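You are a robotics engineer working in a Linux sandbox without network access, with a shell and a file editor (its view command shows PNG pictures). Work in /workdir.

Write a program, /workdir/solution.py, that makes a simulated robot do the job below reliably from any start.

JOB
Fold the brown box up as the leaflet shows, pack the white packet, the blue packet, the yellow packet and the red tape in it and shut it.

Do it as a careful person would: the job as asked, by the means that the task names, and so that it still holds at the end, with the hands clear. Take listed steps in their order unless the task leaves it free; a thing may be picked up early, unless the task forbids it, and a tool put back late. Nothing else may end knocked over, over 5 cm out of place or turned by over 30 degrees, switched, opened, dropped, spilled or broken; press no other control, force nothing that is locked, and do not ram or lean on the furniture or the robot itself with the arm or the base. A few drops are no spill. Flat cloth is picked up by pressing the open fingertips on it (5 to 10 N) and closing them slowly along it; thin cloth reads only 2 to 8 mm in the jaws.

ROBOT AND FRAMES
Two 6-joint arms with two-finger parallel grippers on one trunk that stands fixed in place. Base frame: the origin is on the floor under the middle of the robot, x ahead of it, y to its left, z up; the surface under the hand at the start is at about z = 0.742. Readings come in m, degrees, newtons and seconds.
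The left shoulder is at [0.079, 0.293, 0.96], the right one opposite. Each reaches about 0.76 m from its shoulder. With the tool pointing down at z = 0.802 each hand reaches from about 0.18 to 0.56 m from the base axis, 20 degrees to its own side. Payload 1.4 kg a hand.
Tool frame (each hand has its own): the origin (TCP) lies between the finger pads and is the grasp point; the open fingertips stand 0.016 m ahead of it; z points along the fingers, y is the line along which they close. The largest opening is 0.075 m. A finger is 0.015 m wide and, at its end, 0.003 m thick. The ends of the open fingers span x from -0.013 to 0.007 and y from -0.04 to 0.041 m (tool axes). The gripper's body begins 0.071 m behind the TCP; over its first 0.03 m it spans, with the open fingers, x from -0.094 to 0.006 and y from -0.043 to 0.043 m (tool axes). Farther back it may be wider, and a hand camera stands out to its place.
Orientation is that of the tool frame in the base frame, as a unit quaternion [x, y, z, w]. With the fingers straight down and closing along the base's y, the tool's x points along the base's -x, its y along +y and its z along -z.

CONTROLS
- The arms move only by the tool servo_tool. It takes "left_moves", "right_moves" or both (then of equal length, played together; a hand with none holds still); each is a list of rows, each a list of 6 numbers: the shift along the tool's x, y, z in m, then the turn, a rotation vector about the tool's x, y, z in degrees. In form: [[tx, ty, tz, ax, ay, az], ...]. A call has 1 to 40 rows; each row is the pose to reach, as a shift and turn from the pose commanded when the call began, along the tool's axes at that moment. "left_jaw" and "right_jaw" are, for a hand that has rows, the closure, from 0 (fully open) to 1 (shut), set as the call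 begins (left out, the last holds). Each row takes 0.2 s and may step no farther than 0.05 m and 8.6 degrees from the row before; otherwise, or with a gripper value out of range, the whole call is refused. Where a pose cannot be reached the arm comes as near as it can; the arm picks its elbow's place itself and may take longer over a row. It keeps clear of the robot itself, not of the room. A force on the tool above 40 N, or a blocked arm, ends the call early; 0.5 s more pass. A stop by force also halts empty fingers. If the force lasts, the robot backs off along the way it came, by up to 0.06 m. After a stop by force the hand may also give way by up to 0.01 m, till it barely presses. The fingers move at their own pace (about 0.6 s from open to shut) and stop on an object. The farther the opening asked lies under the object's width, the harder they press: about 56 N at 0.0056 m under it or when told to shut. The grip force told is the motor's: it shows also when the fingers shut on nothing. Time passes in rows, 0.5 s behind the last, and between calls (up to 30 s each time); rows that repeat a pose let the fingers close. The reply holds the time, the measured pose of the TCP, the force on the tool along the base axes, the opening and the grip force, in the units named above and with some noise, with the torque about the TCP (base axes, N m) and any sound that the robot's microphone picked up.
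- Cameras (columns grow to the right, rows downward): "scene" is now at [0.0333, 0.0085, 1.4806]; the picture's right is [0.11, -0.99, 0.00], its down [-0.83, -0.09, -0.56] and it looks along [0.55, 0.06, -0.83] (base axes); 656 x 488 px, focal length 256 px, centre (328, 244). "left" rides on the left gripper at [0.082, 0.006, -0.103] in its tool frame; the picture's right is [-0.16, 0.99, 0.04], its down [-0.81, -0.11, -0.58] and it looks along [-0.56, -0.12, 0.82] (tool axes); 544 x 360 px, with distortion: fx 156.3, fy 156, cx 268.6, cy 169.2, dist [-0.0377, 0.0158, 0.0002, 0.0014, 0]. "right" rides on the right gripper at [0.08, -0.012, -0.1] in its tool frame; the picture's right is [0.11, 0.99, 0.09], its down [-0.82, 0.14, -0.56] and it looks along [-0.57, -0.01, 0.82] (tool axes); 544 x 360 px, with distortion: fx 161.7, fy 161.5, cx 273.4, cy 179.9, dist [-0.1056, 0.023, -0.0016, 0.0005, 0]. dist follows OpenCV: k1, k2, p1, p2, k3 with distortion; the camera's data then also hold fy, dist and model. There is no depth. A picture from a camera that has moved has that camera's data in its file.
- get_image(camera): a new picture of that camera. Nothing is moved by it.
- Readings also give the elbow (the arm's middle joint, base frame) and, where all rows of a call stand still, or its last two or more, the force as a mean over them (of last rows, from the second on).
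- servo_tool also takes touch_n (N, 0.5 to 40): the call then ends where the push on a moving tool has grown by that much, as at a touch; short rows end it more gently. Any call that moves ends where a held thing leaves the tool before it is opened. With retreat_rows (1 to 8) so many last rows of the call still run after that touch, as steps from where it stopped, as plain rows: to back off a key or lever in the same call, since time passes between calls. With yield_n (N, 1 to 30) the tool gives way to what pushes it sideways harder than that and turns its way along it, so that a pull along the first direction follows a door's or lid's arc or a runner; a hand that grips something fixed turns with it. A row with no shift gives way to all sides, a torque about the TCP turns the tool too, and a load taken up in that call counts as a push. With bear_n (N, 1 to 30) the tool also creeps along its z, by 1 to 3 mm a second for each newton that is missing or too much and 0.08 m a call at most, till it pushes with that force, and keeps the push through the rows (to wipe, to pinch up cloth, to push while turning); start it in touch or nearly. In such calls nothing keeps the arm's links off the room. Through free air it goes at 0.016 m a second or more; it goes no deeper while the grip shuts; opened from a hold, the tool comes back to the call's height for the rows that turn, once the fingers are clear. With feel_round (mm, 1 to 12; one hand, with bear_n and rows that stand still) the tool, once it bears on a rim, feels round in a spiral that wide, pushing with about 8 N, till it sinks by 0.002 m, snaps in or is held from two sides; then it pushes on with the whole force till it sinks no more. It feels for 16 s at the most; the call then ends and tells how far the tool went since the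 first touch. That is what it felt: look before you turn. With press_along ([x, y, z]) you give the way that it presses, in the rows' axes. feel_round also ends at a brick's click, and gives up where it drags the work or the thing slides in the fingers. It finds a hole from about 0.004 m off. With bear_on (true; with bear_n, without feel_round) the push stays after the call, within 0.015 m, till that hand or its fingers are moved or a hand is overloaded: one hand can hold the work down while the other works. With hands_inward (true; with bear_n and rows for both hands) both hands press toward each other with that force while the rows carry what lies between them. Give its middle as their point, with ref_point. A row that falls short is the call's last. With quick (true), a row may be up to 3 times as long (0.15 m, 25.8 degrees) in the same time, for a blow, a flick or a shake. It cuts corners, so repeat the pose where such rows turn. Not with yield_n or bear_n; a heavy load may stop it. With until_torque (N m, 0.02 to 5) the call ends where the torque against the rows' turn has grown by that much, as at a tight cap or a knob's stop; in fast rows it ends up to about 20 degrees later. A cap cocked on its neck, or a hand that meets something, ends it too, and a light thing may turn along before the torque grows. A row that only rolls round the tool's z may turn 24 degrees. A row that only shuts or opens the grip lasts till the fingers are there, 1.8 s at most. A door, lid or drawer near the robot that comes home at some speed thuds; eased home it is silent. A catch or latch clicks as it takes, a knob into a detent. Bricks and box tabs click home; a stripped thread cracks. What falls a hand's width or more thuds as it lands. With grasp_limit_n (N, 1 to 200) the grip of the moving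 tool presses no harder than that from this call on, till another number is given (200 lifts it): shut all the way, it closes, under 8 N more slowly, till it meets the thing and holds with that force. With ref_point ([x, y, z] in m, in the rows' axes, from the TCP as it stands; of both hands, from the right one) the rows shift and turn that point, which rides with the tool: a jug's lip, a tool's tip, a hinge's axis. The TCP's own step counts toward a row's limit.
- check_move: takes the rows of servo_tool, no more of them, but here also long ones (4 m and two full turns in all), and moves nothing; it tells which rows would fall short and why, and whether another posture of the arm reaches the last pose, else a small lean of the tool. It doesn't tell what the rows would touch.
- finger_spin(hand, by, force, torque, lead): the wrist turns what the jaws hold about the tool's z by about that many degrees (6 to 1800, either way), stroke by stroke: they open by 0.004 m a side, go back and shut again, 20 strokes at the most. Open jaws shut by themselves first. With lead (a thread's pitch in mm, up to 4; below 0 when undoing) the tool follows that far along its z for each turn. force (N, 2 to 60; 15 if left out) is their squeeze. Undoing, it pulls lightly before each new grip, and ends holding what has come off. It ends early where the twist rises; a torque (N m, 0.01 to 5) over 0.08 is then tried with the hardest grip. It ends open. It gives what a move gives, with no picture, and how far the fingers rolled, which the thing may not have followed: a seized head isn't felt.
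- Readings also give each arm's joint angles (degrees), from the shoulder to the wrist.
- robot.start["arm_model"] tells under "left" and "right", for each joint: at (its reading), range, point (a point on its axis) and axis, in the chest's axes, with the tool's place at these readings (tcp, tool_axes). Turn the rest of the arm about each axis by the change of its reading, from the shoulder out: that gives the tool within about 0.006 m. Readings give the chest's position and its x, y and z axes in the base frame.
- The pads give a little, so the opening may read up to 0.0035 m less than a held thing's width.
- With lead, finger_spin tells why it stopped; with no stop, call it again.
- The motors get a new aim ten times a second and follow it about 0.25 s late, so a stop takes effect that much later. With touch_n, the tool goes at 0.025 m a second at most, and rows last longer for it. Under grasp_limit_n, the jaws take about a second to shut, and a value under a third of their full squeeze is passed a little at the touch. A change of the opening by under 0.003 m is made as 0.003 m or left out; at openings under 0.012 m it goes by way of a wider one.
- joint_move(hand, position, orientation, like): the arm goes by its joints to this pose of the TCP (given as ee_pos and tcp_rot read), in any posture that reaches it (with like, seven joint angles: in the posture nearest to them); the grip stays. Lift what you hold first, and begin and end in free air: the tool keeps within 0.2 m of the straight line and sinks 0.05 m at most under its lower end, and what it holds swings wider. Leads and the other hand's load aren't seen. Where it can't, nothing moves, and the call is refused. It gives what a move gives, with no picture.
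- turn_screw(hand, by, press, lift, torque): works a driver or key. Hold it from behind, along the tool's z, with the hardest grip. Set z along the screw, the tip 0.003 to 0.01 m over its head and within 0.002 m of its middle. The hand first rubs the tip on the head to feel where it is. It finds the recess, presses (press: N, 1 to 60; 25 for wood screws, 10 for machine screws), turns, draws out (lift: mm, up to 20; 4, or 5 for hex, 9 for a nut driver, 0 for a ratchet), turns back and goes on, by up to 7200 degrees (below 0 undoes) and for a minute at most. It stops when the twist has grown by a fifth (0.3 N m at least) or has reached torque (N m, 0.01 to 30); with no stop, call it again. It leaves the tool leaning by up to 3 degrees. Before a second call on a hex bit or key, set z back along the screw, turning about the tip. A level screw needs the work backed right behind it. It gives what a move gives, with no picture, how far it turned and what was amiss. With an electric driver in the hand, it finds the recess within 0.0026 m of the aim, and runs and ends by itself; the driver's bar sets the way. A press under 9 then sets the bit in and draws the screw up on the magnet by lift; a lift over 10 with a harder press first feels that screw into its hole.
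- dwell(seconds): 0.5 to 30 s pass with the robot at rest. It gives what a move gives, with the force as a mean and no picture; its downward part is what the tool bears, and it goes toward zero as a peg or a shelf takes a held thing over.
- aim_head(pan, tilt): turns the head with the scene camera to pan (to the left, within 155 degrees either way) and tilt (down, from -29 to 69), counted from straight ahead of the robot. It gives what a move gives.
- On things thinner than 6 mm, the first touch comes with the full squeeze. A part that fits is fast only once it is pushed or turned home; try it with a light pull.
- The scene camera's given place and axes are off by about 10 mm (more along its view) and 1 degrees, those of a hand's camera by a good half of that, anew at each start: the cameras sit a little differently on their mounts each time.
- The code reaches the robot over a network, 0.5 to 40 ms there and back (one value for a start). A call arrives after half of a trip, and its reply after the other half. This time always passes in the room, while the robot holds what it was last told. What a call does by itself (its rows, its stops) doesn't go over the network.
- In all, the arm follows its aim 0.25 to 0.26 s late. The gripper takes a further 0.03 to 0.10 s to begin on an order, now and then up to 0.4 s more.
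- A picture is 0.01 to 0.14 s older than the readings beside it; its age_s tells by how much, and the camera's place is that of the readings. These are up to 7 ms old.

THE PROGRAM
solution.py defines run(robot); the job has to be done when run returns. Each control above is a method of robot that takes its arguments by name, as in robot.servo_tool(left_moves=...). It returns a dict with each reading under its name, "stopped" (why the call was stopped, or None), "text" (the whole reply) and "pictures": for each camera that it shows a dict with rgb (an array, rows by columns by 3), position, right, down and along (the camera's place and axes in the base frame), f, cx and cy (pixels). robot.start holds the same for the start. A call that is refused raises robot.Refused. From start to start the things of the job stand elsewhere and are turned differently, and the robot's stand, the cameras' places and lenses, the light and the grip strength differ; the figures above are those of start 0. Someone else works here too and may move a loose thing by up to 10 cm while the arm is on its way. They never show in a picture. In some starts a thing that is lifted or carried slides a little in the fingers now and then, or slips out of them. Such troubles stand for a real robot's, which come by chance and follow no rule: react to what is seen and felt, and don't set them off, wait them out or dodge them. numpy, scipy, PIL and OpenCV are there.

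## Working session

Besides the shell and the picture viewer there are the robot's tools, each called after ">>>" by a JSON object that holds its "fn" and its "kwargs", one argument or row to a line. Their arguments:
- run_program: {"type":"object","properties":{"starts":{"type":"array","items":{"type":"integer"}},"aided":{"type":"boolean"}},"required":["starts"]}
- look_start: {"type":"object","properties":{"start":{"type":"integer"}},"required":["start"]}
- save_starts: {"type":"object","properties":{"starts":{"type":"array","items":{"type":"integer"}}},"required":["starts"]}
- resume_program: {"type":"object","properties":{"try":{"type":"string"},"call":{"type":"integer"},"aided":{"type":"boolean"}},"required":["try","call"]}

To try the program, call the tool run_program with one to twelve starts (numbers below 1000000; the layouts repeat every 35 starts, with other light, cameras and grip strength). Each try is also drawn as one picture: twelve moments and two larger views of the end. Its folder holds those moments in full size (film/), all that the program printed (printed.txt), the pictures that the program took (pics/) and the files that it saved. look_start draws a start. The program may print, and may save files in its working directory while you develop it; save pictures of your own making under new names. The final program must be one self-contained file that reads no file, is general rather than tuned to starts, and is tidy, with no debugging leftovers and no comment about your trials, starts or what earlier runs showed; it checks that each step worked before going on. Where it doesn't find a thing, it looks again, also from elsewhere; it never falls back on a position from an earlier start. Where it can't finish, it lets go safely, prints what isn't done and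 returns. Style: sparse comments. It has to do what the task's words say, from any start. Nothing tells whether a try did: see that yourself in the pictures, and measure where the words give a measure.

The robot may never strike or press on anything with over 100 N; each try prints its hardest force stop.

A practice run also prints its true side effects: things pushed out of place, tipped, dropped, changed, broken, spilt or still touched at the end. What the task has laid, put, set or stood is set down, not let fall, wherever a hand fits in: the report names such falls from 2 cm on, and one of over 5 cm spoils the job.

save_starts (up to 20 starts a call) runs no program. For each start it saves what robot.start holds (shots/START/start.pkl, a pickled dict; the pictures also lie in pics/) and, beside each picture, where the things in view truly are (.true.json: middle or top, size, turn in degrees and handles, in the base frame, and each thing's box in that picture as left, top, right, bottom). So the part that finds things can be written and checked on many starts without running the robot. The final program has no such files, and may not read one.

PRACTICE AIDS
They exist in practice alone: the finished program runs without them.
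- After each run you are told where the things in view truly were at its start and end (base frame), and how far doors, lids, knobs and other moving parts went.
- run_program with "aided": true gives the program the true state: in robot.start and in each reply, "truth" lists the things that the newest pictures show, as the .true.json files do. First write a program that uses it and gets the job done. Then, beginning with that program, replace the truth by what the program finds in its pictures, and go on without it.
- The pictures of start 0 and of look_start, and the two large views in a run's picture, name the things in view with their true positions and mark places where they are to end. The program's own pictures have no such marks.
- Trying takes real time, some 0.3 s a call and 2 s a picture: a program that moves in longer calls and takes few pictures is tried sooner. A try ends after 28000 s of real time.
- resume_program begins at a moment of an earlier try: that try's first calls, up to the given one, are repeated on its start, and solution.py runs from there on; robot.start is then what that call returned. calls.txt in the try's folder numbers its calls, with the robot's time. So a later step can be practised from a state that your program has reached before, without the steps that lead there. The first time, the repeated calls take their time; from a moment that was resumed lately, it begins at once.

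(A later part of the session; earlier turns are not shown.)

```bash
cd /workdir; sed -n 195,226p runs/112_start576/log.txt | cut -c1-260; echo ...; sed -n 270,325p runs/112_start576/log.txt | cut -c1-260
```

```text
  670 leg: l 151,179,73 e3,-1,-3 F0,-1,-0 o54.2 | Y=245,-73,813/-8 flap=56
  671 leg: l 152,179,38 e4,-1,-4 F0,-1,0 o54.2 | Y=245,-72,777/-8
  672 set: l 150,181,5 e2,1,0 F0,-1,2 o54.4 | Y=245,-75,745/-8
  676 see2 0.81
676 drag  l(0,0,0,90)1.0 [450.5  46.7 157.5]
  684 see2 0.80
684 raise_back r(-30,180,15,42)0.4 r(-40,0,180,0)0.5 l(30,0,-20)0.4
  693 pinch: r -30,340,16 e0,-0,-1 F1,-0,0 o2.0 | box450,46/157 flap=59
  695 drawn: r -28,266,175 e2,1,-0 F0,-0,-2 o2.0 | flap=61 lid=11
  700 under: r 1,331,13 e1,14,-9 F0,8,2 | flap=66 lid=-4
  702 held: r -1,67,112 e-1,4,-1 F-0,3,1 | box451,48/158 Lw=103 RBe=155 Rw=102 bw=48 flap=56 lid=81
  707 see2 0.71 bw=24/21 lid=38 flap=67?9
  710 see3 0.77 bw=23/21 lid=39/41 flap=57/56
  no way no hand gets at the flap {'reach': 107, 'things': 4, 'arm': 1}
  course [434.8  59.2 165.5] []
710 drag  l(0,0,0,90)1.0 [434.8  59.2 165.5]
  718 see2 0.73
718 raise_back r(-30,180,30,50)0.3 r(-40,0,180,40)0.4 l(30,0,-20)0.5
  travel lacks 0.1 35 4 right [6.8 1.2]
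  729 pinch: r -29,218,200 e1,-1,-0 F-0,-1,0 o2.0 | box436,63/165 Lw=97 RBe=94 flap=57 lid=41
  731 drawn: r -30,234,199 e0,-5,-0 F0,-1,0 o2.0 | box436,62/166 flap=53 lid=26
  736 under: r 41,316,22 e1,-1,-0 F-1,0,-0 | Rw=95 bw=20 lid=32
  738 held: r 41,69,118 e1,5,6 F0,3,3 | RBe=140 Rw=97 bw=57 flap=52 lid=69
  743 see2 0.75 bw=31/26 lid=32 flap=57
745 carry white packet slots r()1.0 r(0,0,0)0.5
  749 see2 0.73
  752 down: r 143,100,2 e1,-0,-1 F-1,0,-0 o57.0 | LBe=93 RBe=94 Rw=95 bw=26 lid=39
  753 grip: r 145,101,0 e1,1,-2 F0,-1,1 o45.6 | W=271,-1,746/81
  754 leg: r 143,99,71 e-1,-1,-1 F-0,-0,-1 o45.6 | W=273,2,816/81
  755 leg: r 36,32,71 e0,2,-4 F3,2,0 o45.6 | W=394,41,816/-14
  756 leg: r 37,30,38 e1,-0,-3 F0,-0,1 o45.6 | W=394,42,784/-14
  757 set: r 37,30,3 e1,-0,-0 F-1,-1,2 o45.6 | W=394,41,749/-14
...
  852 set: r -36,35,3 e1,1,-1 F-1,-0,2 o52.7 | R=372,-65,748/-3
  856 see2 0.67
  no way no hand gets at the lid {'virtual': 10, 'reach': 2}
  course [378.8 -11.3 173.5] []
858 drag  r(40,180,0,90)0.8 [378.8 -11.3 173.5]
  866 see2 0.70
866 shut r(-36,8,180,0)0.1 l(35,0,180,0)1.0 l(25,0,180,0)1.0
  872 round: r -0,82,71 e-0,0,1 F2,2,2 o75.0 | box381,-4/172 B=398,25,759/-97/T90 LBe=165 Lw=103 R=419,-34,747/61 RBe=162 Rw=107 W=338,-21,749/-21 Y=341,36,748/83 bw=60 lid=82
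  876 see2 0.62 lid=49/83! flap=85 RBe=95/162! Rw=95/107! LBe=93/166!
  876 spot w True fit 0.53 shown 0.7 col 0.55 [1.5 0.6 0.5]
  876 spot r False fit 0.04 shown 0.5 col 0.14 [  6.1 -10.1   0. ]
  878 lid: r -0,78,54 e-0,6,-3 F-0,2,3 o66.0 | box386,16/172 B=403,45,759/-97/T90 LBe=167 R=424,-14,747/61 RBe=164 Rw=106 W=343,0,749/-21 Y=346,56,748/82 bw=36 lid=110
  880 see2 0.66 moved-3,-21/-0 lid=53/110! flap=92 RBe=9/164!?8 Rw=96/106! LBe=93/167!
  880 spot w True fit 0.49 shown 0.8 col 0.39 [2.2 0.5 0.2]
  880 spot r False fit 0.08 shown 0.6 col 0.23 [ 6.3 -9.7 -0.3]
  884 see2 0.77 moved-0,-21/1 bw=36/31 lid=63/68 flap=54/52 RBe=96/99?9
  886 see1 0.70 bw=39/31! lid=59/68! flap=51/52?5
  888 see2 0.77 bw=33/31 lid=66/68 flap=51/52
888 shut r(-36,0,180,0)1.0 l(35,0,180,0)1.0 l(25,0,180,0)1.0
  894 round: r -1,82,68 e-1,1,-1 F-1,0,1 o75.0 | box390,40/173 B=406,70,759/-96/T90 Lw=102 R=428,11,747/61 RBe=167 Rw=101 W=356,22,749/-13 Y=349,80,748/83 bw=47 lid=98
  898 see2 0.65 bw=79/46 lid=64/98! flap=90 RBe=96/167! LBe=93/167!
  898 spot w True fit 0.50 shown 0.6 col 0.56 [-1.1 -3.6 -0.3]
  898 spot r False fit -0.05 shown 0.5 col 0.07 [ 0.8  0.4 -0.5]
  900 lid: r 1,80,51 e1,8,-5 F1,3,4 o66.0 | box392,56/173 B=409,85,759/-96/T90 LBe=169 R=430,26,747/61 RBe=170 W=358,37,749/-13 Y=351,95,748/83 bw=27 lid=120
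  902 see2 0.66 moved-0,-16/-0 lid=61/120! flap=99/52! RBe=96/170! LBe=93/169!
  902 spot w False fit 0.31 shown 0.8 col 0.22 [-1.7 -2.3 -0.6]
  902 spot r False fit -0.02 shown 0.6 col 0.08 [-0.   1.   0.2]
  905 both: l -1,-52,103 e-1,-1,-1 F-1,0,-0 o75.0 | box393,73/173 B=410,102,759/-96/T90 LBe=168 R=431,44,747/61 RBe=169 W=359,54,749/-13 Y=352,112,748/83 bw=33 lid=114
  906 both: l -1,-49,98 e-1,0,2 F0,-0,0 o75.0 | LBe=169 RBe=170 lid=115
  907 both: l 1,-48,91 e1,0,-1 F1,-1,0 o75.0 | box393,74/173 LBe=170 W=359,55,749/-13 bw=32 lid=118
  908 both: l 0,-47,89 e1,-1,-0 F-1,-0,-0 o75.0 | B=410,103,759/-96/T90 RBe=171 Y=352,113,748/83 bw=31 lid=119
  909 both: l 0,-46,88 e0,-0,-1 F-0,0,0 o75.0 | R=431,45,747/61
  910 both: l -2,-46,85 e-1,0,2 F1,0,1 o75.0 | LBe=171 RBe=172 bw=23 lid=126
  911 both: l -2,-43,83 e-2,3,5 F0,-1,3 o75.0 |
  912 both: l -2,-43,80 e-1,4,5 F4,-1,3 o75.0 | bw=24
  913 both: l -2,-44,80 e-2,3,6 F1,-0,4 o75.0 | LBe=172
  914 away: l -2,-73,132 e-0,3,2 F-1,1,1 o75.0 | box393,75/173 B=410,104,759/-96/T90 LBe=170 RBe=171 W=359,56,749/-13 Y=352,114,748/83 bw=20
  919 see3 0.69 moved-1,-7/0 POSE!-1,23/-1 bw=54/30! lid=89/107! flap=52/52?5 RBe=100/166! Rw=98/101 LBe=93/165!
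  919 spot b True fit 0.60 shown 1.8 col 0.77 [-7.6 -2.   1.4]
  919 spot r False fit 0.52 shown 1.3 col 0.62 [ 11.  -17.1   0.3]
  922 see2 0.62 moved1,-7/1 POSE!-1,16/0 fw=69/90 bw=67 lid=75/107! flap=36/52! LBe=93/165!
  922 spot r True fit 0.51 shown 1.3 col 0.73 [ 4.  -0.4  0.3]
922 shut r(-36,0,180,0)1.0 l(42,0,180,0)0.4 l(25,0,180,0)1.0
  926 round: r 0,86,64 e0,5,-5 F0,1,2 o75.0 | box400,128/175 B=415,157,759/-94/T90 LBe=104 R=439,99,747/63 RBe=107 Rw=95 W=374,103,749/2 Y=357,165,748/85 bw=31 lid=81
  928 see2 0.44 moved0,-18/1 POSE!1,43/1 fw=12/90?14 lid=83/81 flap=13 LBe=93/104!
  930 lid: r 5,82,43 e4,11,-13 F1,1,0 o66.0 | box402,156/175 B=419,185,759/-95/T90 R=442,129,747/62 W=377,132,749/2 Y=360,194,748/85 lid=82
  932 see2 0.41 moved-1,-28/0 POSE!-1,44/1 lid=84/82 flap=10 LBe=93/104!
  935 both: l 0,-70,137 e-1,-0,-1 F-0,0,1 o75.0 | box405,183/174 B=423,211,759/-95/T90 LBe=103 Lw=97 R=446,156,747/61 RBe=104 W=380,159,749/2 Y=363,221,748/84 lid=81
  936 both: l 2,-71,134 e1,0,-1 F0,-1,-0 o75.0 |
  937 both: l 1,-71,133 e1,-0,1 F0,1,0 o75.0 | box405,184/174 B=423,211,759/-96/T90
  938 both: l 1,-70,128 e0,0,-0 F0,0,0 o75.0 | B=423,212,759/-96/T90 W=380,160,749/2
  939 both: l 1,-70,126 e-0,0,1 F0,-0,1 o75.0 |
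  940 both: l 1,-69,121 e0,0,-1 F2,-1,0 o75.0 |
  941 both: l 0,-68,120 e-1,-1,1 F0,-0,0 o75.0 | Y=363,222,748/84
  942 both: l 1,-68,116 e-0,-1,0 F0,-1,1 o75.0 | R=446,157,747/61 RBe=103
  943 both: l 1,-64,114 e-0,0,-0 F-0,0,0 o75.0 | box406,186/174 B=423,214,759/-96/T90 R=446,158,747/60 W=380,162,749/2 Y=364,224,748/84 bw=30
```

```bash
cd /workdir/runs; for d in $(ls -d 09[0-9]_* 1[01][0-9]_* 2>/dev/null); do if [ -f $d/log.txt ]; then n=$(grep -c "^[0-9]* shut" $d/log.txt); rb=$(grep -c "^[0-9]* raise_back" $d/log.txt); e=$(grep "^END" $d/log.txt | cut -c1-80); s=${d##*start}; echo "$d L$((s%35)) rb=$rb shut=$n $e"; fi; done | awk '{printf "%s; ", $0} END {print ""}' | sed 's/_start/:/g; s/rb=1 shut=1 ;/ok;/g'
```

```text
090:13 L13 rb=0 shut=0 END 759 Failed("the front wall doesn't lock") {'things': 1} [('guarded', 1749), ; 090:3 L3 rb=0 shut=0 END 769 Failed("the front wall doesn't lock") {'reach': 1, 'plate': 1} [('guarde; 090:39 L4 rb=0 shut=0 END 858 Failed("the front wall doesn't lock") {} [('guarded', 1749), ('work', 16; 090:8 L8 rb=0 shut=0 END 790 Failed("the front wall doesn't lock") {'things': 1} [('guarded', 1749), ; 090:88 L18 rb=0 shut=0 END 757 Failed("the front wall doesn't lock") {'things': 1, 'plate': 1} [('guard; 090:94 L24 rb=0 shut=0 END 740 Failed("the front wall doesn't lock") {} [('guarded', 1749), ('work', 16; 091:8 L8 rb=0 shut=0 ; 092:3 L3 rb=0 shut=0 END 686 NoWay('no hand gets at the lid') {'reach': 28322, 'touched': 310, 'plate; 092:39 L4 rb=0 shut=0 END 712 NoWay('no hand gets at the lid') {'reach': 26923, 'touched': 214, 'plate; 092:8 L8 rb=0 shut=0 END 678 NoWay('no hand gets at the lid') {'reach': 30408, 'touched': 483, 'plate; 092:88 L18 rb=0 shut=0 END 610 NoWay('no hand gets at the lid') {'reach': 33448, 'touched': 535, 'touch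; 092:94 L24 rb=0 shut=0 END 596 NoWay('no hand gets at the lid') {'reach': 28414, 'touched': 297, 'plate; 093:0 L0 rb=0 shut=0 END 724 Failed("the front wall doesn't lock") {'reach': 1, 'plate': 1} [('guarde; 093:3 L3 rb=0 shut=0 END 706 Failed("the front wall doesn't lock") {'things': 1} [('guarded', 1803), ; 093:39 L4 rb=0 shut=0 END 462 SystemError('box moved') {} [('front', 1651), ('do', 1611), ('act', 1597; 093:8 L8 rb=0 shut=0 END 454 SystemError('box moved') {'plate': 2, 'reach': 1} [('front', 1651), ('do; 093:88 L18 rb=0 shut=0 END 164 SystemError('box moved') {'plate': 1} [('crease', 1638), ('do', 1611), (; 093:94 L24 rb=0 shut=0 END 592 SystemError('box moved') {} [('front', 1651), ('do', 1611), ('act', 1597; 094:39 L4 rb=0 shut=0 ; 095:39 L4 rb=0 shut=0 ; 096:39 L4 rb=0 shut=0 ; 097:39 L4 rb=0 shut=0 ; 098:39 L4 rb=0 shut=0 END 726 Failed("the right wing doesn't stay folded") {} [('guarded', 1823), ('f'; 099:39 L4 rb=1 shut=1 END 801 SystemError('box moved') {'table': 1} [('guarded', 1823), ('f', 1842), (; 100:141 L1 rb=0 shut=0 END 826 Failed("the right wing doesn't stay folded") {} [('guarded', 1858), ('wo; 100:145 L5 rb=0 shut=0 END 578 Failed("the left wing doesn't stay folded") {} [('guarded', 1858), ('wor; 100:147 L7 rb=0 shut=0 END 252 SystemError('box moved') {} [('work', 1727), ('crease', 1687), ('do', 16; 100:149 L9 rb=0 shut=0 END 618 Failed("the left wing doesn't stay folded") {} [('guarded', 1858), ('wor; 100:150 L10 ok; 100:152 L12 ok; 100:154 L14 rb=1 shut=1 END 718 NoWay('no hand gets at the lid') {'reach': 4870, 'touched1': 1601, 'plat; 100:159 L19 rb=0 shut=0 END 608 Failed("the left wing doesn't stay folded") {} [('guarded', 1858), ('wor; 100:161 L21 ok; 100:169 L29 rb=0 shut=0 END 594 Failed("the inner wall doesn't stay folded") {'things':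 1} [('guarded', ; 101:175 L0 rb=0 shut=0 END 41 NoWay('no hand gets at the left side') {'reach': 80938, 'table': 369} [('; 101:177 L2 ok; 101:181 L6 rb=1 shut=4 END 995 NoWay('no hand gets at the lid') {'reach': 35213, 'things': 672, 'arm': ; 101:189 L14 rb=1 shut=6 END 1015 Failed("the lid doesn't stay shut") {} [('work', 2288), ('close', 2281); 101:196 L21 rb=1 shut=6 END 1034 Failed("the lid doesn't stay shut") {} [('work', 2288), ('close', 2281); 101:197 L22 rb=1 shut=5 END 958 Failed("the lid doesn't stay shut") {} [('work', 2288), ('close', 2281)]; 101:200 L25 ok; 101:206 L31 rb=0 shut=0 END 820 Failed("the right wing doesn't stay folded") {} [('work', 2288), ('fold_; 102:0 L0 rb=0 shut=0 ; 103:210 L0 ok; 103:213 L3 ok; 103:218 L8 rb=0 shut=0 END 10 Failed("the box's blank is not in sight") {} [('work', 2305), ('prepare',; 103:221 L11 rb=0 shut=0 END 140 Failed("the box doesn't get to a place where it can be worked on") {} [(; 103:223 L13 ok; 103:226 L16 rb=0 shut=0 END 813 NoWay('no hand gets at the lid') {'reach': 28944, 'virtual': 16501, 'lea; 103:227 L17 rb=1 shut=0 END 736 Failed("the things don't get into the box") {} [('work', 2305), ('pack',; 103:239 L29 ok; 103:241 L31 ok; 103:243 L33 rb=0 shut=0 END 28 Refused('it found no way there; nothing moved') {} [('travel', 1259), ('j; 105:249 L4 ok; 105:256 L11 ok; 105:260 L15 ok; 105:263 L18 ok; 105:265 L20 ok; 105:268 L23 ok; 105:269 L24 ok; 105:271 L26 ok; 105:272 L27 ok; 105:463 L8 ok; 106:261 L16 rb=0 shut=0 END 446 Failed("the box doesn't get to a place where it can be worked on") {'rea; 106:262 L17 ok; 106:273 L28 ok; 106:275 L30 ok; 106:277 L32 ok; 106:278 L33 rb=0 shut=0 END 10 Failed("the box's blank is not in sight") {} [('work', 2343), ('prepare',; 106:279 L34 rb=0 shut=0 END 360 Failed("the left side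 doesn't stay folded") {} [('work', 2343), ('fold_t; 106:339 L24 ok; 107:491 L1 ok; 107:492 L2 ok; 107:495 L5 ok; 107:496 L6 ok; 107:497 L7 ok; 107:499 L9 ok; 107:500 L10 ok; 107:506 L16 rb=1 shut=0 ; 107:523 L33 rb=1 shut=0 END 1019 Failed("the things don't get into the box") {} [('work', 2362), ('pack'; 107:524 L34 ok; 109:523 L33 rb=0 shut=1 ; 112:218 L8 ok; 112:527 L2 ok; 112:530 L5 rb=1 shut=8 END 975 Failed("the lid doesn't stay shut") {} [('work', 2387), ('close', 2380)]; 112:541 L16 rb=1 shut=0 END 787 Failed('no hand gets at the red tape or the white packet or the yellow p; 112:542 L17 ok; 112:556 L31 ok; 112:558 L33 ok; 112:576 L16 rb=2 shut=8 END 1102 Failed("the lid doesn't stay shut") {} [('work', 2387), ('close', 2380); 
```

```bash
cd /workdir/dev; rm -f ../view/a.png; ls ../runs/112_start530/rec | tail -42 | tr '\n' ' '; cat rig.py
```

```text
808.pkl 811.pkl 814.pkl 817.pkl 819.pkl 831.pkl 834.pkl 837.pkl 840.pkl 842.pkl 853.pkl 856.pkl 859.pkl 86.pkl 862.pkl 864.pkl 873.pkl 876.pkl 887.pkl 890.pkl 893.pkl 897.pkl 899.pkl 909.pkl 912.pkl 915.pkl 918.pkl 920.pkl 922.pkl 931.pkl 934.pkl 937.pkl 940.pkl 942.pkl 944.pkl 946.pkl 956.pkl 964.pkl 967.pkl 970.pkl 973.pkl 975.pkl from spot import *

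# ---------------------------------------------------------------- robot

SEEN_FINGER = np.array([[3, 0, 0], [-4, 0, 0], [3, 3, 0], [-4, 3, 0], [8, 0, -70], [8, 34, -70], [-35, 0, -70], [-35, 28, -70], [5, 5, -90], [-60, 0, -90]]) * MM
SEEN_PALM = corners((-94, 8), (-48, 48), (-85, -125)) * MM
PLATE = corners((-0.06, 0.125), (-0.405, 0.405), [0.893])


class Rig:
    def __init__(self, robot):
        self.robot = robot
        start = robot.start
        self.arms = [Arm(name, start["arm_model"][name], start["chest position"]) for name in ("left", "right")]
        self.left, self.right = self.arms
        self.head, self.clicks = np.eye(4), 0
        self.note(start)
        for arm in self.arms:
            arm.aim = arm.goal = arm.read
            arm.bracket = invert(arm.read) @ View(start["pictures"][arm.name]).given

    def note(self, reply):
        for arm in self.arms:
            axes = Rotation.from_quat(reply[arm.name + "_tcp_rot"]).as_matrix()
            arm.read = frame(reply[arm.name + "_ee_pos"], axes) @ TIP
            arm.opening, arm.force = reply[arm.name + "_opening"], np.array(reply[arm.name + "_wrist_force"])
        return self.hear(reply)

    def hear(self, reply):
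        self.clicks += sum(line.count("click") for line in reply["text"].splitlines() if line.startswith("heard"))
        return reply

    def dwell(self, seconds):
        self.note(self.robot.dwell(seconds=seconds))

    def shape(self, arm, pose, opening):
        angles = arm.solve(pose)[0]
        return Shape(arm, angles, opening, arm.base(angles))

    def look(self, arm=None):
        name = arm.name if arm else "scene"
        view = View(self.hear(self.robot.get_image(camera=name))["pictures"][name])
        if arm:
            angles = arm.inverse(view.given @ invert(arm.bracket))[0]
            view.arm, view.angles = arm, angles + arm.sag(angles) - SAG * arm.torques(angles, arm.push)
        view.pose = view.placed(self.head)
        view.hide(apply(invert(view.pose), PLATE))
        for other in self.arms:
            if other is arm:
                finger = SEEN_FINGER + EY * arm.opening / 2
                for body in (SEEN_PALM, finger, finger * [1, -1, 1]):
                    view.hide(apply(invert(arm.bracket @ arm.mount), body))
            else:
                for body in self.shape(other, other.pose, other.opening).bodies():
                    view.hide(apply(invert(view.pose), body))
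        return view

    def jump(self, arm, pose):
        tcp = arm.forward(arm.motors(pose)[0]) @ invert(TIP)
        try:
            self.note(self.robot.joint_move(hand=arm.name, position=tcp[:3, 3].tolist(),
                                            orientation=Rotation.from_matrix(tcp[:3, :3]).as_quat().tolist()))
        except self.robot.Refused:
            arm.aim, arm.goal = arm.read, arm.pose
            raise Setback(f"the {arm.name} arm doesn't get to its place")
        arm.aim, arm.goal = tcp @ TIP, pose

    def send(self, rows, jaws=None, **options):
        """Plays rows of motor-side poses."""
        count = max(len(r) for r in rows.values())
        rows = {arm: r + [r[-1]] * (count - len(r)) for arm, r in rows.items()}
        for first in range(0, count, 40):
            call = dict(options)
            for arm, poses in rows.items():
                steps = [TIP @ invert(arm.aim) @ pose @ invert(TIP) for pose in poses[first:first + 40]]
                call[arm.name + "_moves"] = [[*map(float, s[:3, 3]), *map(float, turn_vector(s[:3, :3]))] for s in steps]
                if jaws and arm in jaws:
                    call[arm.name + "_jaw"] = float(np.clip(1 - jaws[arm] / 0.075, 0, 1))
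            reply = self.note(self.robot.servo_tool(**call))
            short = reply["stopped"] or "out of reach" in reply["text"]
            for arm, poses in rows.items():
                arm.aim = poses[first:first + 40][-1]
            for arm in self.arms if reply["stopped"] else rows if short else ():
                arm.aim, arm.goal, arm.push = arm.read, arm.pose, np.zeros(6)
            self.robot.moved(self, {a: p[first:first + 40] for a, p in rows.items()}, reply)  #D
            if short:
                break
        return reply

    def move(self, paths, speed=0.08, jaws=None, wait=0, **options):
        """Moves the fingertips in straight lines. A path's entry is a pose, or a pose with the force to push with."""
        paths = {arm: [(arm.goal, arm.push)] + [w if isinstance(w, tuple) else (w, np.zeros(6))
                                                for w in (p if isinstance(p, list) else [p])] for arm, p in paths.items()}
        rows, last = {arm: [] for arm in paths}, {arm: arm.motors(arm.goal)[0] for arm in paths}
        for k in range(1, max(map(len, paths.values()))):
            legs = {arm: (*p[min(k - 1, len(p) - 1)], *p[min(k, len(p) - 1)]) for arm, p in paths.items()}
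            count = int(1 + max(max(gap(a, b)[0] / (0.2 * speed), gap(a, b)[1] / 7 + np.linalg.norm(f - g) / 4)
                                for a, f, b, g in legs.values()))
            for arm, (a, f, b, g) in legs.items():
                for share in np.arange(1, count + 1) / count:
                    arm.goal, arm.push = blend(a, b, share), f + share * (g - f)
                    angles, give = arm.motors(arm.goal, arm.push)
                    arm.lead, last[arm] = np.clip(arm.lead + 2 * (angles - last[arm]), -FRICTION, FRICTION), angles
                    rows[arm].append(arm.forward(angles + give + arm.lead))
        return self.send({arm: r + r[-1:] * wait for arm, r in rows.items()}, jaws, **options)

    def swing(self, arm, pose, route=(), opening=None):
        """Moves by the joints, through the postures of a route. Near the table the hand sinks only slowly."""
        stops = [arm.inverse(arm.aim)[0], *(angles - arm.offsets for angles in route), arm.motors(pose)[0]]
        arm.goal, arm.push, arm.lead = pose, np.zeros(6), np.clip(stops[-1] - stops[-2], -FRICTION, FRICTION)
        stops[-1], rows = stops[-1] + arm.lead, []
        for a, b in zip(stops, stops[1:]):
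            for count in range(1, 200):
                poses = [arm.forward(angles) for angles in np.linspace(a, b, count + 1)]
                if all(np.all(np.less(gap(p, q), (0.035, 8))) and min(p[2, 3], 0.9) - q[2, 3] < 0.013 for p, q in zip(poses, poses[1:])):
                    break
            rows += poses[1:] + poses[-1:]
        return self.send({arm: rows}, None if opening is None else {arm: opening})

    def settle(self, arm, pose, within=0.001, tries=3):
        for _ in range(tries):
            miss = pose[:3, 3] - arm.pose[:3, 3]
            if np.linalg.norm(miss) < within:
                break
            self.move({arm: frame(miss) @ arm.goal}, wait=1)

    def parked(self, arm):
        side = 1 if arm is self.left else -1
        return frame([0.2, 0.52 * side, 1.0], turn(UP * 55 * side) @ turn(-7 * EY) @ DOWN)

    def out(self, arm):
        return gap(arm.goal, self.parked(arm))[0] > 0.02
```

View /workdir/runs/112_start530/film.png

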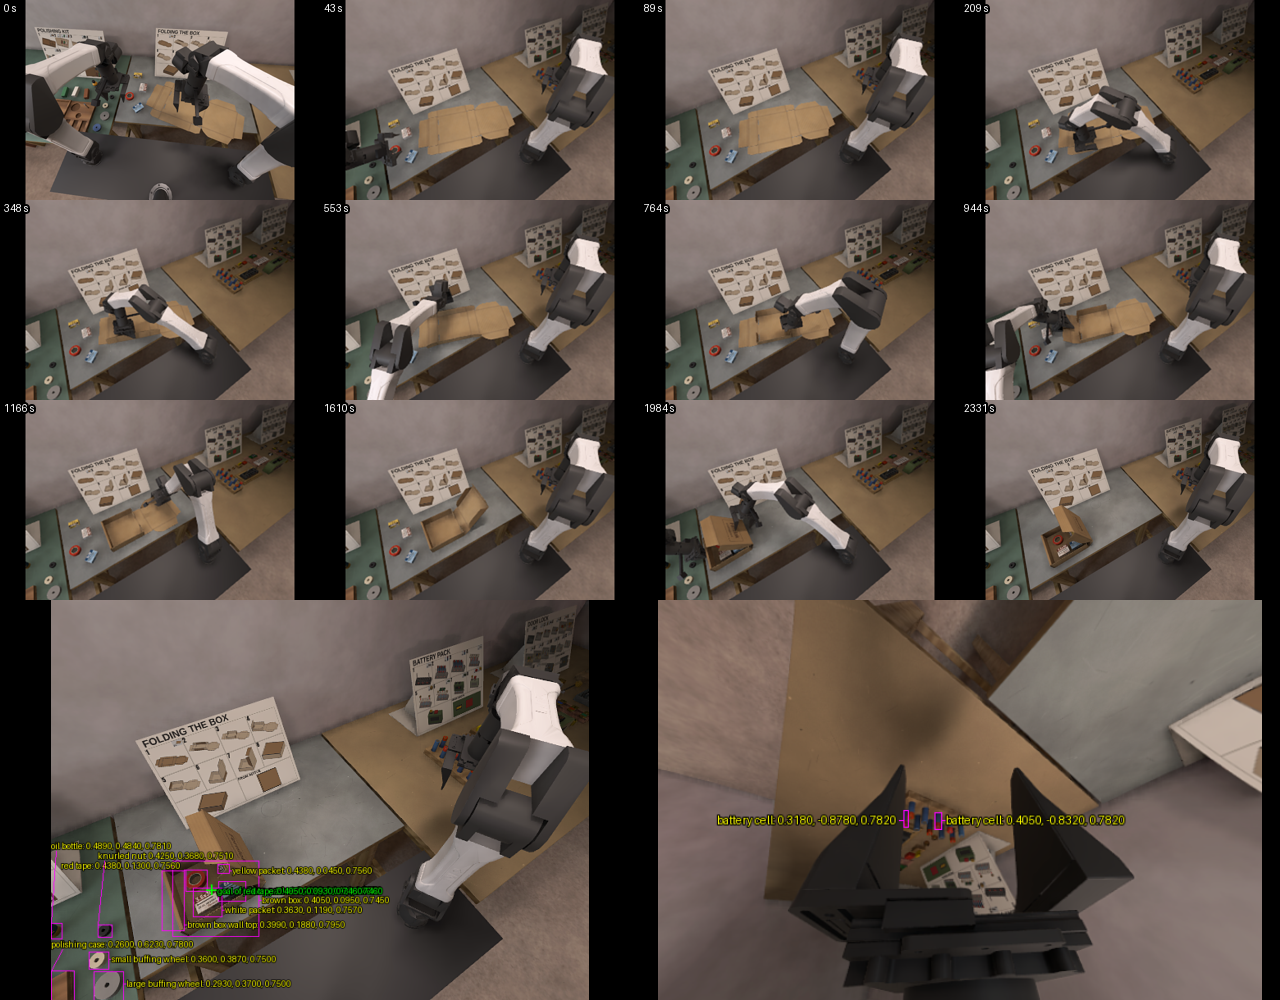

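```bash
cd /workdir/dev; cat carton.py; cat watch.py
```

```text
from body import *

# ---------------------------------------------------------------- the box

CARD = 3.0


def mirrored(half):
    return np.vstack([half, (np.array(half) * [-1, 1])[::-1]])


def rim(polygon, step=5):
    """Points (mm) along a counter-clockwise polygon, with the directions of its edges."""
    points, ways = [], []
    for a, b in zip(polygon, np.roll(polygon, -1, 0)):
        count = int(np.linalg.norm(b - a) / step)
        for k in range(count if count > 1 else 0):
            points.append([*(a + (b - a) * (k + 0.5) / count), 0])
            ways.append([*unit(b - a), 0])
    return np.array(points), np.array(ways)


class Panel:
    """A part of the blank, in mm as it lies flat. Its hinge's frame has x along the crease and y out into the panel."""

    def __init__(self, parent, crease, out, outline):
        self.parent, self.outline = parent, np.array(outline, float)
        self.hinge = frame(np.r_[crease, 0] * MM, np.stack([np.cross(out, UP), out, UP], 1))
        self.length = np.max((self.outline - crease) @ out[:2])
        edges = np.roll(self.outline, -1, 0) - self.outline
        normals = unit(edges[:, ::-1] * [1, -1])
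        self.lines = np.c_[normals, -(normals * self.outline).sum(1)]
        grid = corners(*(np.arange(a, b, 12) for a, b in zip(self.outline.min(0), self.outline.max(0))), [0])
        self.points = np.vstack([rim(self.outline, 8)[0], np.c_[self.outline, 0 * edges[:, 0]],
                                 grid[self.outside(grid) < -5]]) * MM

    @lru_cache(4096)
    def turned(self, angle):
        return about(self.hinge[:3, 3], self.hinge[:3, 0], angle)

    def outside(self, points):
        return (points[..., :2] @ self.lines[:, :2].T + self.lines[:, 2]).max(-1)


def cut_blank():
    panels = {
        "floor": Panel(None, (0, 0), EY, mirrored([[91.5, -96.6], [91.5, 96.6]])),
        "front wall": Panel("floor", (0, -96.6), -EY, mirrored([[93, -147.7], [93, -96.6]])),
        "wall top": Panel("front wall", (0, -147.7), -EY, mirrored([[88.7, -154.3], [88.7, -147.7]])),
        "inner wall": Panel("wall top", (0, -154.3), -EY, mirrored([[86.3, -205], [88.7, -154.3]])),
        "back wall": Panel("floor", (0, 96.6), EY, mirrored([[92, 96.6], [92, 147.6]])),
        "lid": Panel("back wall", (0, 147.6), EY, mirrored([[87.5, 147.6], [87.5, 330]])),
        "flap": Panel("lid", (0, 330), EY, mirrored([[83.5, 330], [71, 373]]))}
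    for side, sign in (("right ", 1), ("left ", -1)):
        for name, parent, crease, out, outline in (
                ("side", "floor", (91.5, 0), EX, [[91.5, -93], [142.5, -93], [142.5, 93], [91.5, 93]]),
                ("front ear", side + "side", (118, -93), -EY, [[94.5, -154.5], [130, -154.5], [141, -133], [141, -93], [94.5, -93]]),
                ("back ear", side + "side", (118, 93), EY, [[94.5, 93], [141, 93], [141, 131], [130, 151], [94.5, 151]]),
                ("wing", "lid", (87.5, 253), EX, [[87.5, 152], [100, 157], [112, 168], [122, 182], [131, 200], [131, 307], [87.5, 323]])):
            flip = np.array([sign, 1])
            panels[side + name] = Panel(parent, crease * flip, out * [sign, 1, 1], (outline * flip)[::sign])
    return panels


PANELS = cut_blank()


class Carton:
    """The box: the pose of its floor and the angles of its creases."""

    def __init__(self, pose, angles=None):
        self.pose, self.angles, self.frames = pose, {**dict.fromkeys(PANELS, 0.0), **(angles or {})}, {None: pose}
        for name, panel in PANELS.items():
            self.frames[name] = self.frames[panel.parent] @ panel.turned(self.angles[name])

    def bent(self, angles):
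        return Carton(self.pose, {**self.angles, **angles})

    def moved(self, motion):
        return Carton(motion @ self.pose, self.angles)

    def crease(self, name):
        """A panel's hinge, length and angle. The wall's top counts to both the walls that it joins."""
        panel = PANELS["wall top" if name == "inner wall" else name]
        hinge = self.frames[panel.parent] @ panel.hinge
        last, reach = ("wall top", 8) if name == "front wall" else (name, PANELS[name].length)
        edge = apply(invert(hinge) @ self.frames[last] @ PANELS[last].hinge, reach * MM * EY) / MM
        return hinge, np.hypot(*edge[1:]), np.degrees(np.arctan2(-edge[1], edge[2])) + 90

    def cloud(self, names=PANELS):
        return np.vstack([np.zeros((0, 3))] + [apply(self.frames[name], PANELS[name].points) for name in names])


def family(name):
    """A panel with those that hang on it."""
    return {name}.union(*(family(child) for child, panel in PANELS.items() if panel.parent == name))


# ---------------------------------------------------------------- the things to pack

SIZES = {"white packet": (58, 46, 22), "blue packet": (58, 42, 21), "yellow packet": (55, 36, 20), "red tape": (54, 54, 19)}


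class Thing:
    """A packet or the tape. Its pose is that of the middle of its underside."""

    def __init__(self, name, pose, size=None):
        self.name, self.pose, self.size = name, pose, np.array(SIZES[name] if size is None else size, float)
        self.round = self.size[0] == self.size[1]
        spokes = np.arange(0, 360, 30) if self.round else np.arange(45, 360, 90)
        self.outline = np.c_[cosd(spokes), sind(spokes)] * self.size[:2] / (2 if self.round else np.sqrt(2))
        edge = np.vstack([rim(self.outline)[0], np.c_[self.outline, 0 * spokes]])
        self.cloud = apply(pose, np.vstack([edge * share + self.size[2] * level * UP for share, level in ((1, 0.4), (1, 1), (0.5, 1))]) * MM)

    def moved(self, motion):
        return Thing(self.name, motion @ self.pose, self.size)
from plan import *

# ---------------------------------------------------------------- looking

INSIDE = np.array([[-70, -68], [70, 76]])  # mm of the floor that the wings and the flap leave free
STANDING = {"front wall": 90, "wall top": 90, "inner wall": 90}
LOCKED = dict.fromkeys([*STANDING, "left side", "right side", "left front ear", "right front ear"], 90)


class Watcher(Planner):
    def __init__(self, robot):
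        super().__init__(robot)
        self.box, self.table, self.head_sees = None, None, True
        self.things, self.tints, self.lenses, self.unsettled = {}, {}, {}, set()

    def packed(self, thing):
        local = apply(invert(self.box.pose), thing.cloud)[:, :2] / MM
        return np.all(local > INSIDE[0] - 9) and np.all(local < INSIDE[1] + 9)

    def place(self, box):
        """Takes the box to be elsewhere, with what is in it."""
        motion = box.pose @ invert(self.box.pose)
        self.things = {name: thing.moved(motion) if self.packed(thing) else thing for name, thing in self.things.items()}
        self.box = box

    def vantages(self, arm, points, region, low, high):
        """Free poses in a region, with their postures, from which a hand's camera sees most of some points."""
        random, cloud = np.random.default_rng(0), np.vstack([self.clutter(), self.box.cloud()])
        others = [self.shape(self.other(arm), self.parked(self.other(arm)), 0.075)]
        for tries in range(8000):
            place = apply(region, random.uniform(low, high))
            heading = np.degrees(np.arctan2(*(place - arm.points[0])[1::-1]))
            pitch, lean, roll = random.uniform([-55, -40, -95], [15, 40, 95])
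            pose = frame(place, turn(heading * UP) @ turn(pitch * EY) @ turn(lean * EX) @ turn(roll * UP) @ DOWN)
            seen = apply(invert(pose @ arm.bracket), points)
            x, y = (seen[:, :2] / np.maximum(seen[:, 2:], 1e-3)).T
            if np.mean((np.abs(x) < 1.5) & (y > -0.95) & (y < np.where(np.abs(x) > 0.9, 0.8, 0))) > 0.62 - tries / 50000:
                angles, margin = arm.inverse(pose)
                if margin > 6 and arm.steadiness(angles) > 0.15 and self.room(arm, angles, 0.075, cloud, cloud, others) > 1.3:
                    yield angles, pose

    def survey_poses(self, arm):
        """Poses that show the blank to the hand's camera with the joints set as differently as may be."""
        edge = apply(self.box.pose, rim(OUTLINE, 15)[0] * MM)
        found = list(islice(self.vantages(arm, edge, self.box.pose, [-0.1, -0.3, 0.09], [0.18, 0.3, 0.18]), 80))
        chosen = found[:1]
        while len(chosen) < min(7, len(found)):
            chosen.append(max(found, key=lambda f: min(np.linalg.norm((f[0] - c[0]) / [20, 25, 30, 25, 25, 60]) for c in chosen)))
        return [pose for _, pose in sorted(chosen, key=lambda c: c[0][5])]

    def find_table(self, view):
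        near = self.box.pose @ frame([-0.22, 0.08, -CARD / 2 * MM], turn(180 * UP))
        leaflet = seek(view, 5 * np.log(view.rgb.min(2) + 10), LEAFLET, near, (150, 280, 39), STAND)
        table = seek(view, 3 * np.log(view.rgb.sum(2) + 30), TABLE, leaflet @ frame([-0.355, 0, 0]), (30, 30, 3))
        log('table', six(table), six(invert(table) @ leaflet))  #D
        self.furnish(table, leaflet)

    def furnish(self, table, leaflet):
        """Sets up what the arms keep clear of: the leaflet and whatever may stand beyond the table's ends."""
        self.table = table
        self.leaflet = apply(leaflet @ STAND, corners(np.linspace(-210, 210, 29), np.linspace(0, 307, 21), [0]) * MM)
        low = corners(range(-150, 500, 20), (435, 455, 480, 505, 540, 580, 630, 690), [0])
        low[:, 2] = np.clip(low[:, 1] - 425, 15, 80)
        tall = apply(STAND, corners(np.linspace(-210, 210, 15), np.linspace(0, 330, 14), [0])) + [275, 700, 0]
        beyond = np.vstack([low[(low[:, 0] < 300) | (low[:, 1] < 500)], tall]) * MM
        self.beyond = apply(table, np.vstack([beyond, beyond * [1, -1, 1]]))

    def outlooks(self):
        """Pictures of the whole table: first by the head's camera, then by the hands'."""
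        for pan, tilt in ((-15, 60), (5, 55), (-30, 52)):
            self.robot.aim_head(pan=pan, tilt=tilt)
            yield self.look()
        for arm, y, heading in ((self.right, -0.18, -10), (self.left, -0.03, -30), (self.right, -0.28, -30)):
            self.jump(arm, frame([0.38, y, 1.04], turn(heading * UP) @ turn(-28 * EY) @ DOWN))
            view = self.look(arm)
            self.jump(arm, self.parked(arm))
            yield view

    def find_blank(self):
        for view in self.outlooks():
            warmth = 15 * (view.rgb[..., 0] - view.rgb[..., 2]) / (view.rgb.sum(2) + 30)
            box = seek(view, warmth, OUTLINE, frame([0.45, 0, 0.7435], turn(180 * UP)), (300, 480, 180))
            if trace_blank(view, box, (8, 5, 3, 2) if view.arm else (5, 3, 2)):
                self.box = Carton(box)
                self.find_table(view)
                return view
        raise Failed("the box's blank is not in sight")

    def survey(self):
        """Finds the blank and uses it as a target to calibrate the arms and cameras. Tells whether that worked."""
        views, box = [self.find_blank()], self.box.pose
        self.head_sees = views[0].arm is None
        for arm in self.arms:
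            for pose in self.survey_poses(arm):
                with suppress(NoWay, Setback):
                    self.travel(arm, Stance(pose, 0.075))
                    views.append(self.look(arm))
            self.park(arm)
        if self.head_sees:
            views.append(self.look())
        for reaches in ((30, 25, 16, 10, 6, 3, 2), (12, 6, 3, 2, 2)):
            traced = [(view, trace) for view in views if (trace := trace_blank(view, box, reaches if view.arm else (5, 3, 2)))]
            if len(traced) < 6 or sum(view.arm is None for view, _ in traced) < 2 * self.head_sees:
                return False
            self.head, box, misses = calibrate(self.arms, box, traced)
            for _ in range(3):
                if np.abs(misses).max() > 3.5:
                    worst = traced[np.abs(misses).max(1).argmax()][0].arm
                    fewer = [traced[:k] + traced[k + 1:] for k, (view, _) in enumerate(traced) if view.arm is worst]
                    traced = min(fewer, key=lambda rest: np.abs(calibrate(self.arms, box, rest)[2]).sum())
                    self.head, box, misses = calibrate(self.arms, box, traced)
            for view in views:
                view.pose = view.placed(self.head)
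        self.box = Carton(box)
        self.find_table(views[0])
        for arm in self.arms:
            arm.goal = arm.pose
        for camera in {view.camera for view in views}:
            own = [view for view in views if view.camera == camera]
            self.tints[camera], self.lenses[camera] = tints(own, self.box, self.table), min(own, key=lambda view: view.hidden.sum())
        log('survey', len(traced), np.abs(misses).max(1), box[:3, 3] * 1000, turn_vector(box[:3, :3]))  #D
        counts = [sum(view.arm is arm for view, _ in traced) for arm in (None, *self.arms)]
        return np.abs(misses).max() < 5 and np.all(np.greater_equal(counts, (2 * self.head_sees, 3, 3)))

    def evidence(self, arm=None):
        view = self.look(arm)
        return Evidence(view, self.table, self.tints[view.camera])

    def peek(self, points, merit, earlier):
        """Looks at some points from the best new place, if any has merit."""
        found, middle = [], frame(points.mean(0))
        for arm in self.arms:
            view, ready = copy(self.lenses[arm.name]), self.out(arm)
            for _, pose in islice(self.vantages(arm, points, middle, [-0.17, -0.17, 0.06], [0.1, 0.17, 0.17]), 80):
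                view.pose = pose @ arm.bracket @ arm.mount
                novelty = min([0.15] + [gap(view.pose, each.view.pose)[0] for each in earlier]) / 0.15
                found.append((merit(view) * novelty * (1 + ready), arm, pose))
        for worth, arm, pose in sorted(found, key=lambda entry: -entry[0])[:5]:
            if worth > 0.02:
                with suppress(NoWay, Setback):
                    self.park(self.other(arm))
                    self.travel(arm, Stance(pose, 0.075))
                    return [self.evidence(arm)]
        return []

    def overview(self, earlier=()):
        """Looks at the whole box: by the head's camera if that is of use, else by a hand's."""
        if self.head_sees:
            return [self.evidence()]
        return self.peek(self.box.cloud()[::30], lambda view: np.mean(edges(view, self.box)[2] > 0), earlier)

    def watch(self, angles=(), still=False, fixed=()):
        """Sees how the box and the things are now. The angles are those expected of the creases just worked on; the fixed ones are known."""
        angles, fixed = dict(angles), dict(fixed)
        if self.clicks and self.box.bent(angles).angles["inner wall"] > 60:
            fixed.update(LOCKED)
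        expected = self.box.bent({**angles, **fixed})
        names = [name for name, panel in PANELS.items() if name not in fixed and (name in angles or "ear" in name and angles.get(panel.parent, 0) > 80)]
        evidence = [self.evidence(arm) for arm in self.arms if self.out(arm) and not arm.push.any()]
        if self.head_sees or not still:
            evidence += self.overview(evidence)
        if not evidence:
            return set()
        for peeks in range(4):
            fit = Fit(evidence, expected).run(names, fixed)
            if fit.agreed < 0.62:
                fit = max(fit, Fit(evidence, expected).roam().run(names, fixed), key=lambda each: each.score(each.box))
            unsure = sorted((name for name in fit.leads if fit.doubt(name) > 4.5 + 1.5 * peeks), key=fit.doubt)
            self.watched(fit, evidence, expected, names, fixed, unsure)  #D
            self.place(fit.box)
            if still or peeks == 3 or fit.agreed > 0.62 and len(evidence) > 1 and not unsure:
                break
            if unsure and fit.agreed > 0.62:
                more = self.peek(self.box.cloud(unsure)[::8], lambda view: sum(sharpness(view, self.box, name) ** 0.5 for name in unsure) ** 2, evidence)
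            else:
                more = self.peek(self.box.cloud(["floor"])[::8], lambda view: edges(view, self.box)[2].mean(), evidence)
            if not more:
                break
            evidence += more
        if fit.agreed < 0.4 and not still:
            raise Failed("the box is not to be seen as it should be")
        return self.spot(self.sightings(evidence), self.things)

    def sightings(self, evidence):
        return [Sighting(each, self.table, self.box, [self.leaflet] + [self.box.cloud([name]) for name in PANELS]) for each in evidence]

    def spot(self, sightings, names, tumbled=False):
        """Finds things, first where they were. Gives the names of those that are seen."""
        free = cdist(apply(self.table, GRID.reshape(-1, 3))[:, :2], self.leaflet[::2, :2]).min(1).reshape(GRID.shape[:2]) > 0.025
        seen = set()
        for name in names:
            thing, finds = self.things.get(name), []
            if thing:
                place = six(invert(self.table) @ thing.pose)[[0, 1, 5]] * [MM, MM, 1]
                finds = [(locate(sightings, thing, place, (6, 3, 1.5)), 0.45)]
                if finds[0][0].shown < 0.5 and self.packed(thing) and not tumbled:
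                    continue
                finds[0][0].colour += 2 * max(finds[0][0].fit - 0.45, 0)
            if not thing or finds[0][0].fit < 0.8:
                faces = [np.take(SIZES[name], order) for order in ((0, 1, 2), (0, 2, 1), (1, 2, 0))[:3 if tumbled else 1]]
                places = [*likely_places(sightings, name, free), *(find.place for find, _ in finds)]
                finds += [(locate(sightings, Thing(name, np.eye(4), size), place), 0.62) for size in faces for place in places]
            find, least = max(finds, key=lambda entry: entry[0].fit - entry[1] - 9 * (entry[0].shown < 0.5 or entry[0].colour < 0.1))
            if find.fit > least and find.shown >= 0.5 and find.colour >= 0.1:
                seen.add(name)
                now = Thing(name, self.table @ frame(find.place * [1, 1, 0], turn(find.place[2] * UP)), find.size)
                if PANELS["floor"].outside(apply(invert(self.box.pose), now.pose[:3, 3]) / MM) < 0:
                    now = now.moved(frame(CARD * MM * UP))
                if not thing or find.shown > 1.8 or np.any(np.greater(gap(thing.pose, now.pose), (0.005, 8))):
                    self.things[name] = now
            self.spotted(name, find, name in seen)  #D
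        return seen

    def census(self):
        """Looks for all the things, if need be from several places. Gives the names of those that are not found."""
        def merit(view):
            local = apply(invert(view.pose), points)
            steepness = (view.pose[2, 3] - self.table[2, 3]) / np.linalg.norm(local, axis=1)
            return np.mean(view.shows(local) * (sample(view.hidden, view.pixels(local)) == 0) * steepness ** 2)

        self.park(*self.arms)
        sightings = self.sightings(self.overview())
        missing = set(SIZES) - self.spot(sightings, SIZES)
        places = [self.things[name].pose for name in self.things if name in missing]
        for place in places + [self.box.pose] + [self.table @ frame(place) for place in corners((0.1, 0.28), (0.3, 0, -0.25), [0])]:
            if not missing:
                break
            points = apply(place, corners((-0.05, 0, 0.05), (-0.05, 0, 0.05), [0.02]))
            sightings += self.sightings(self.peek(points, merit, sightings))
            missing -= self.spot(sightings, missing, True)
        return missing
```

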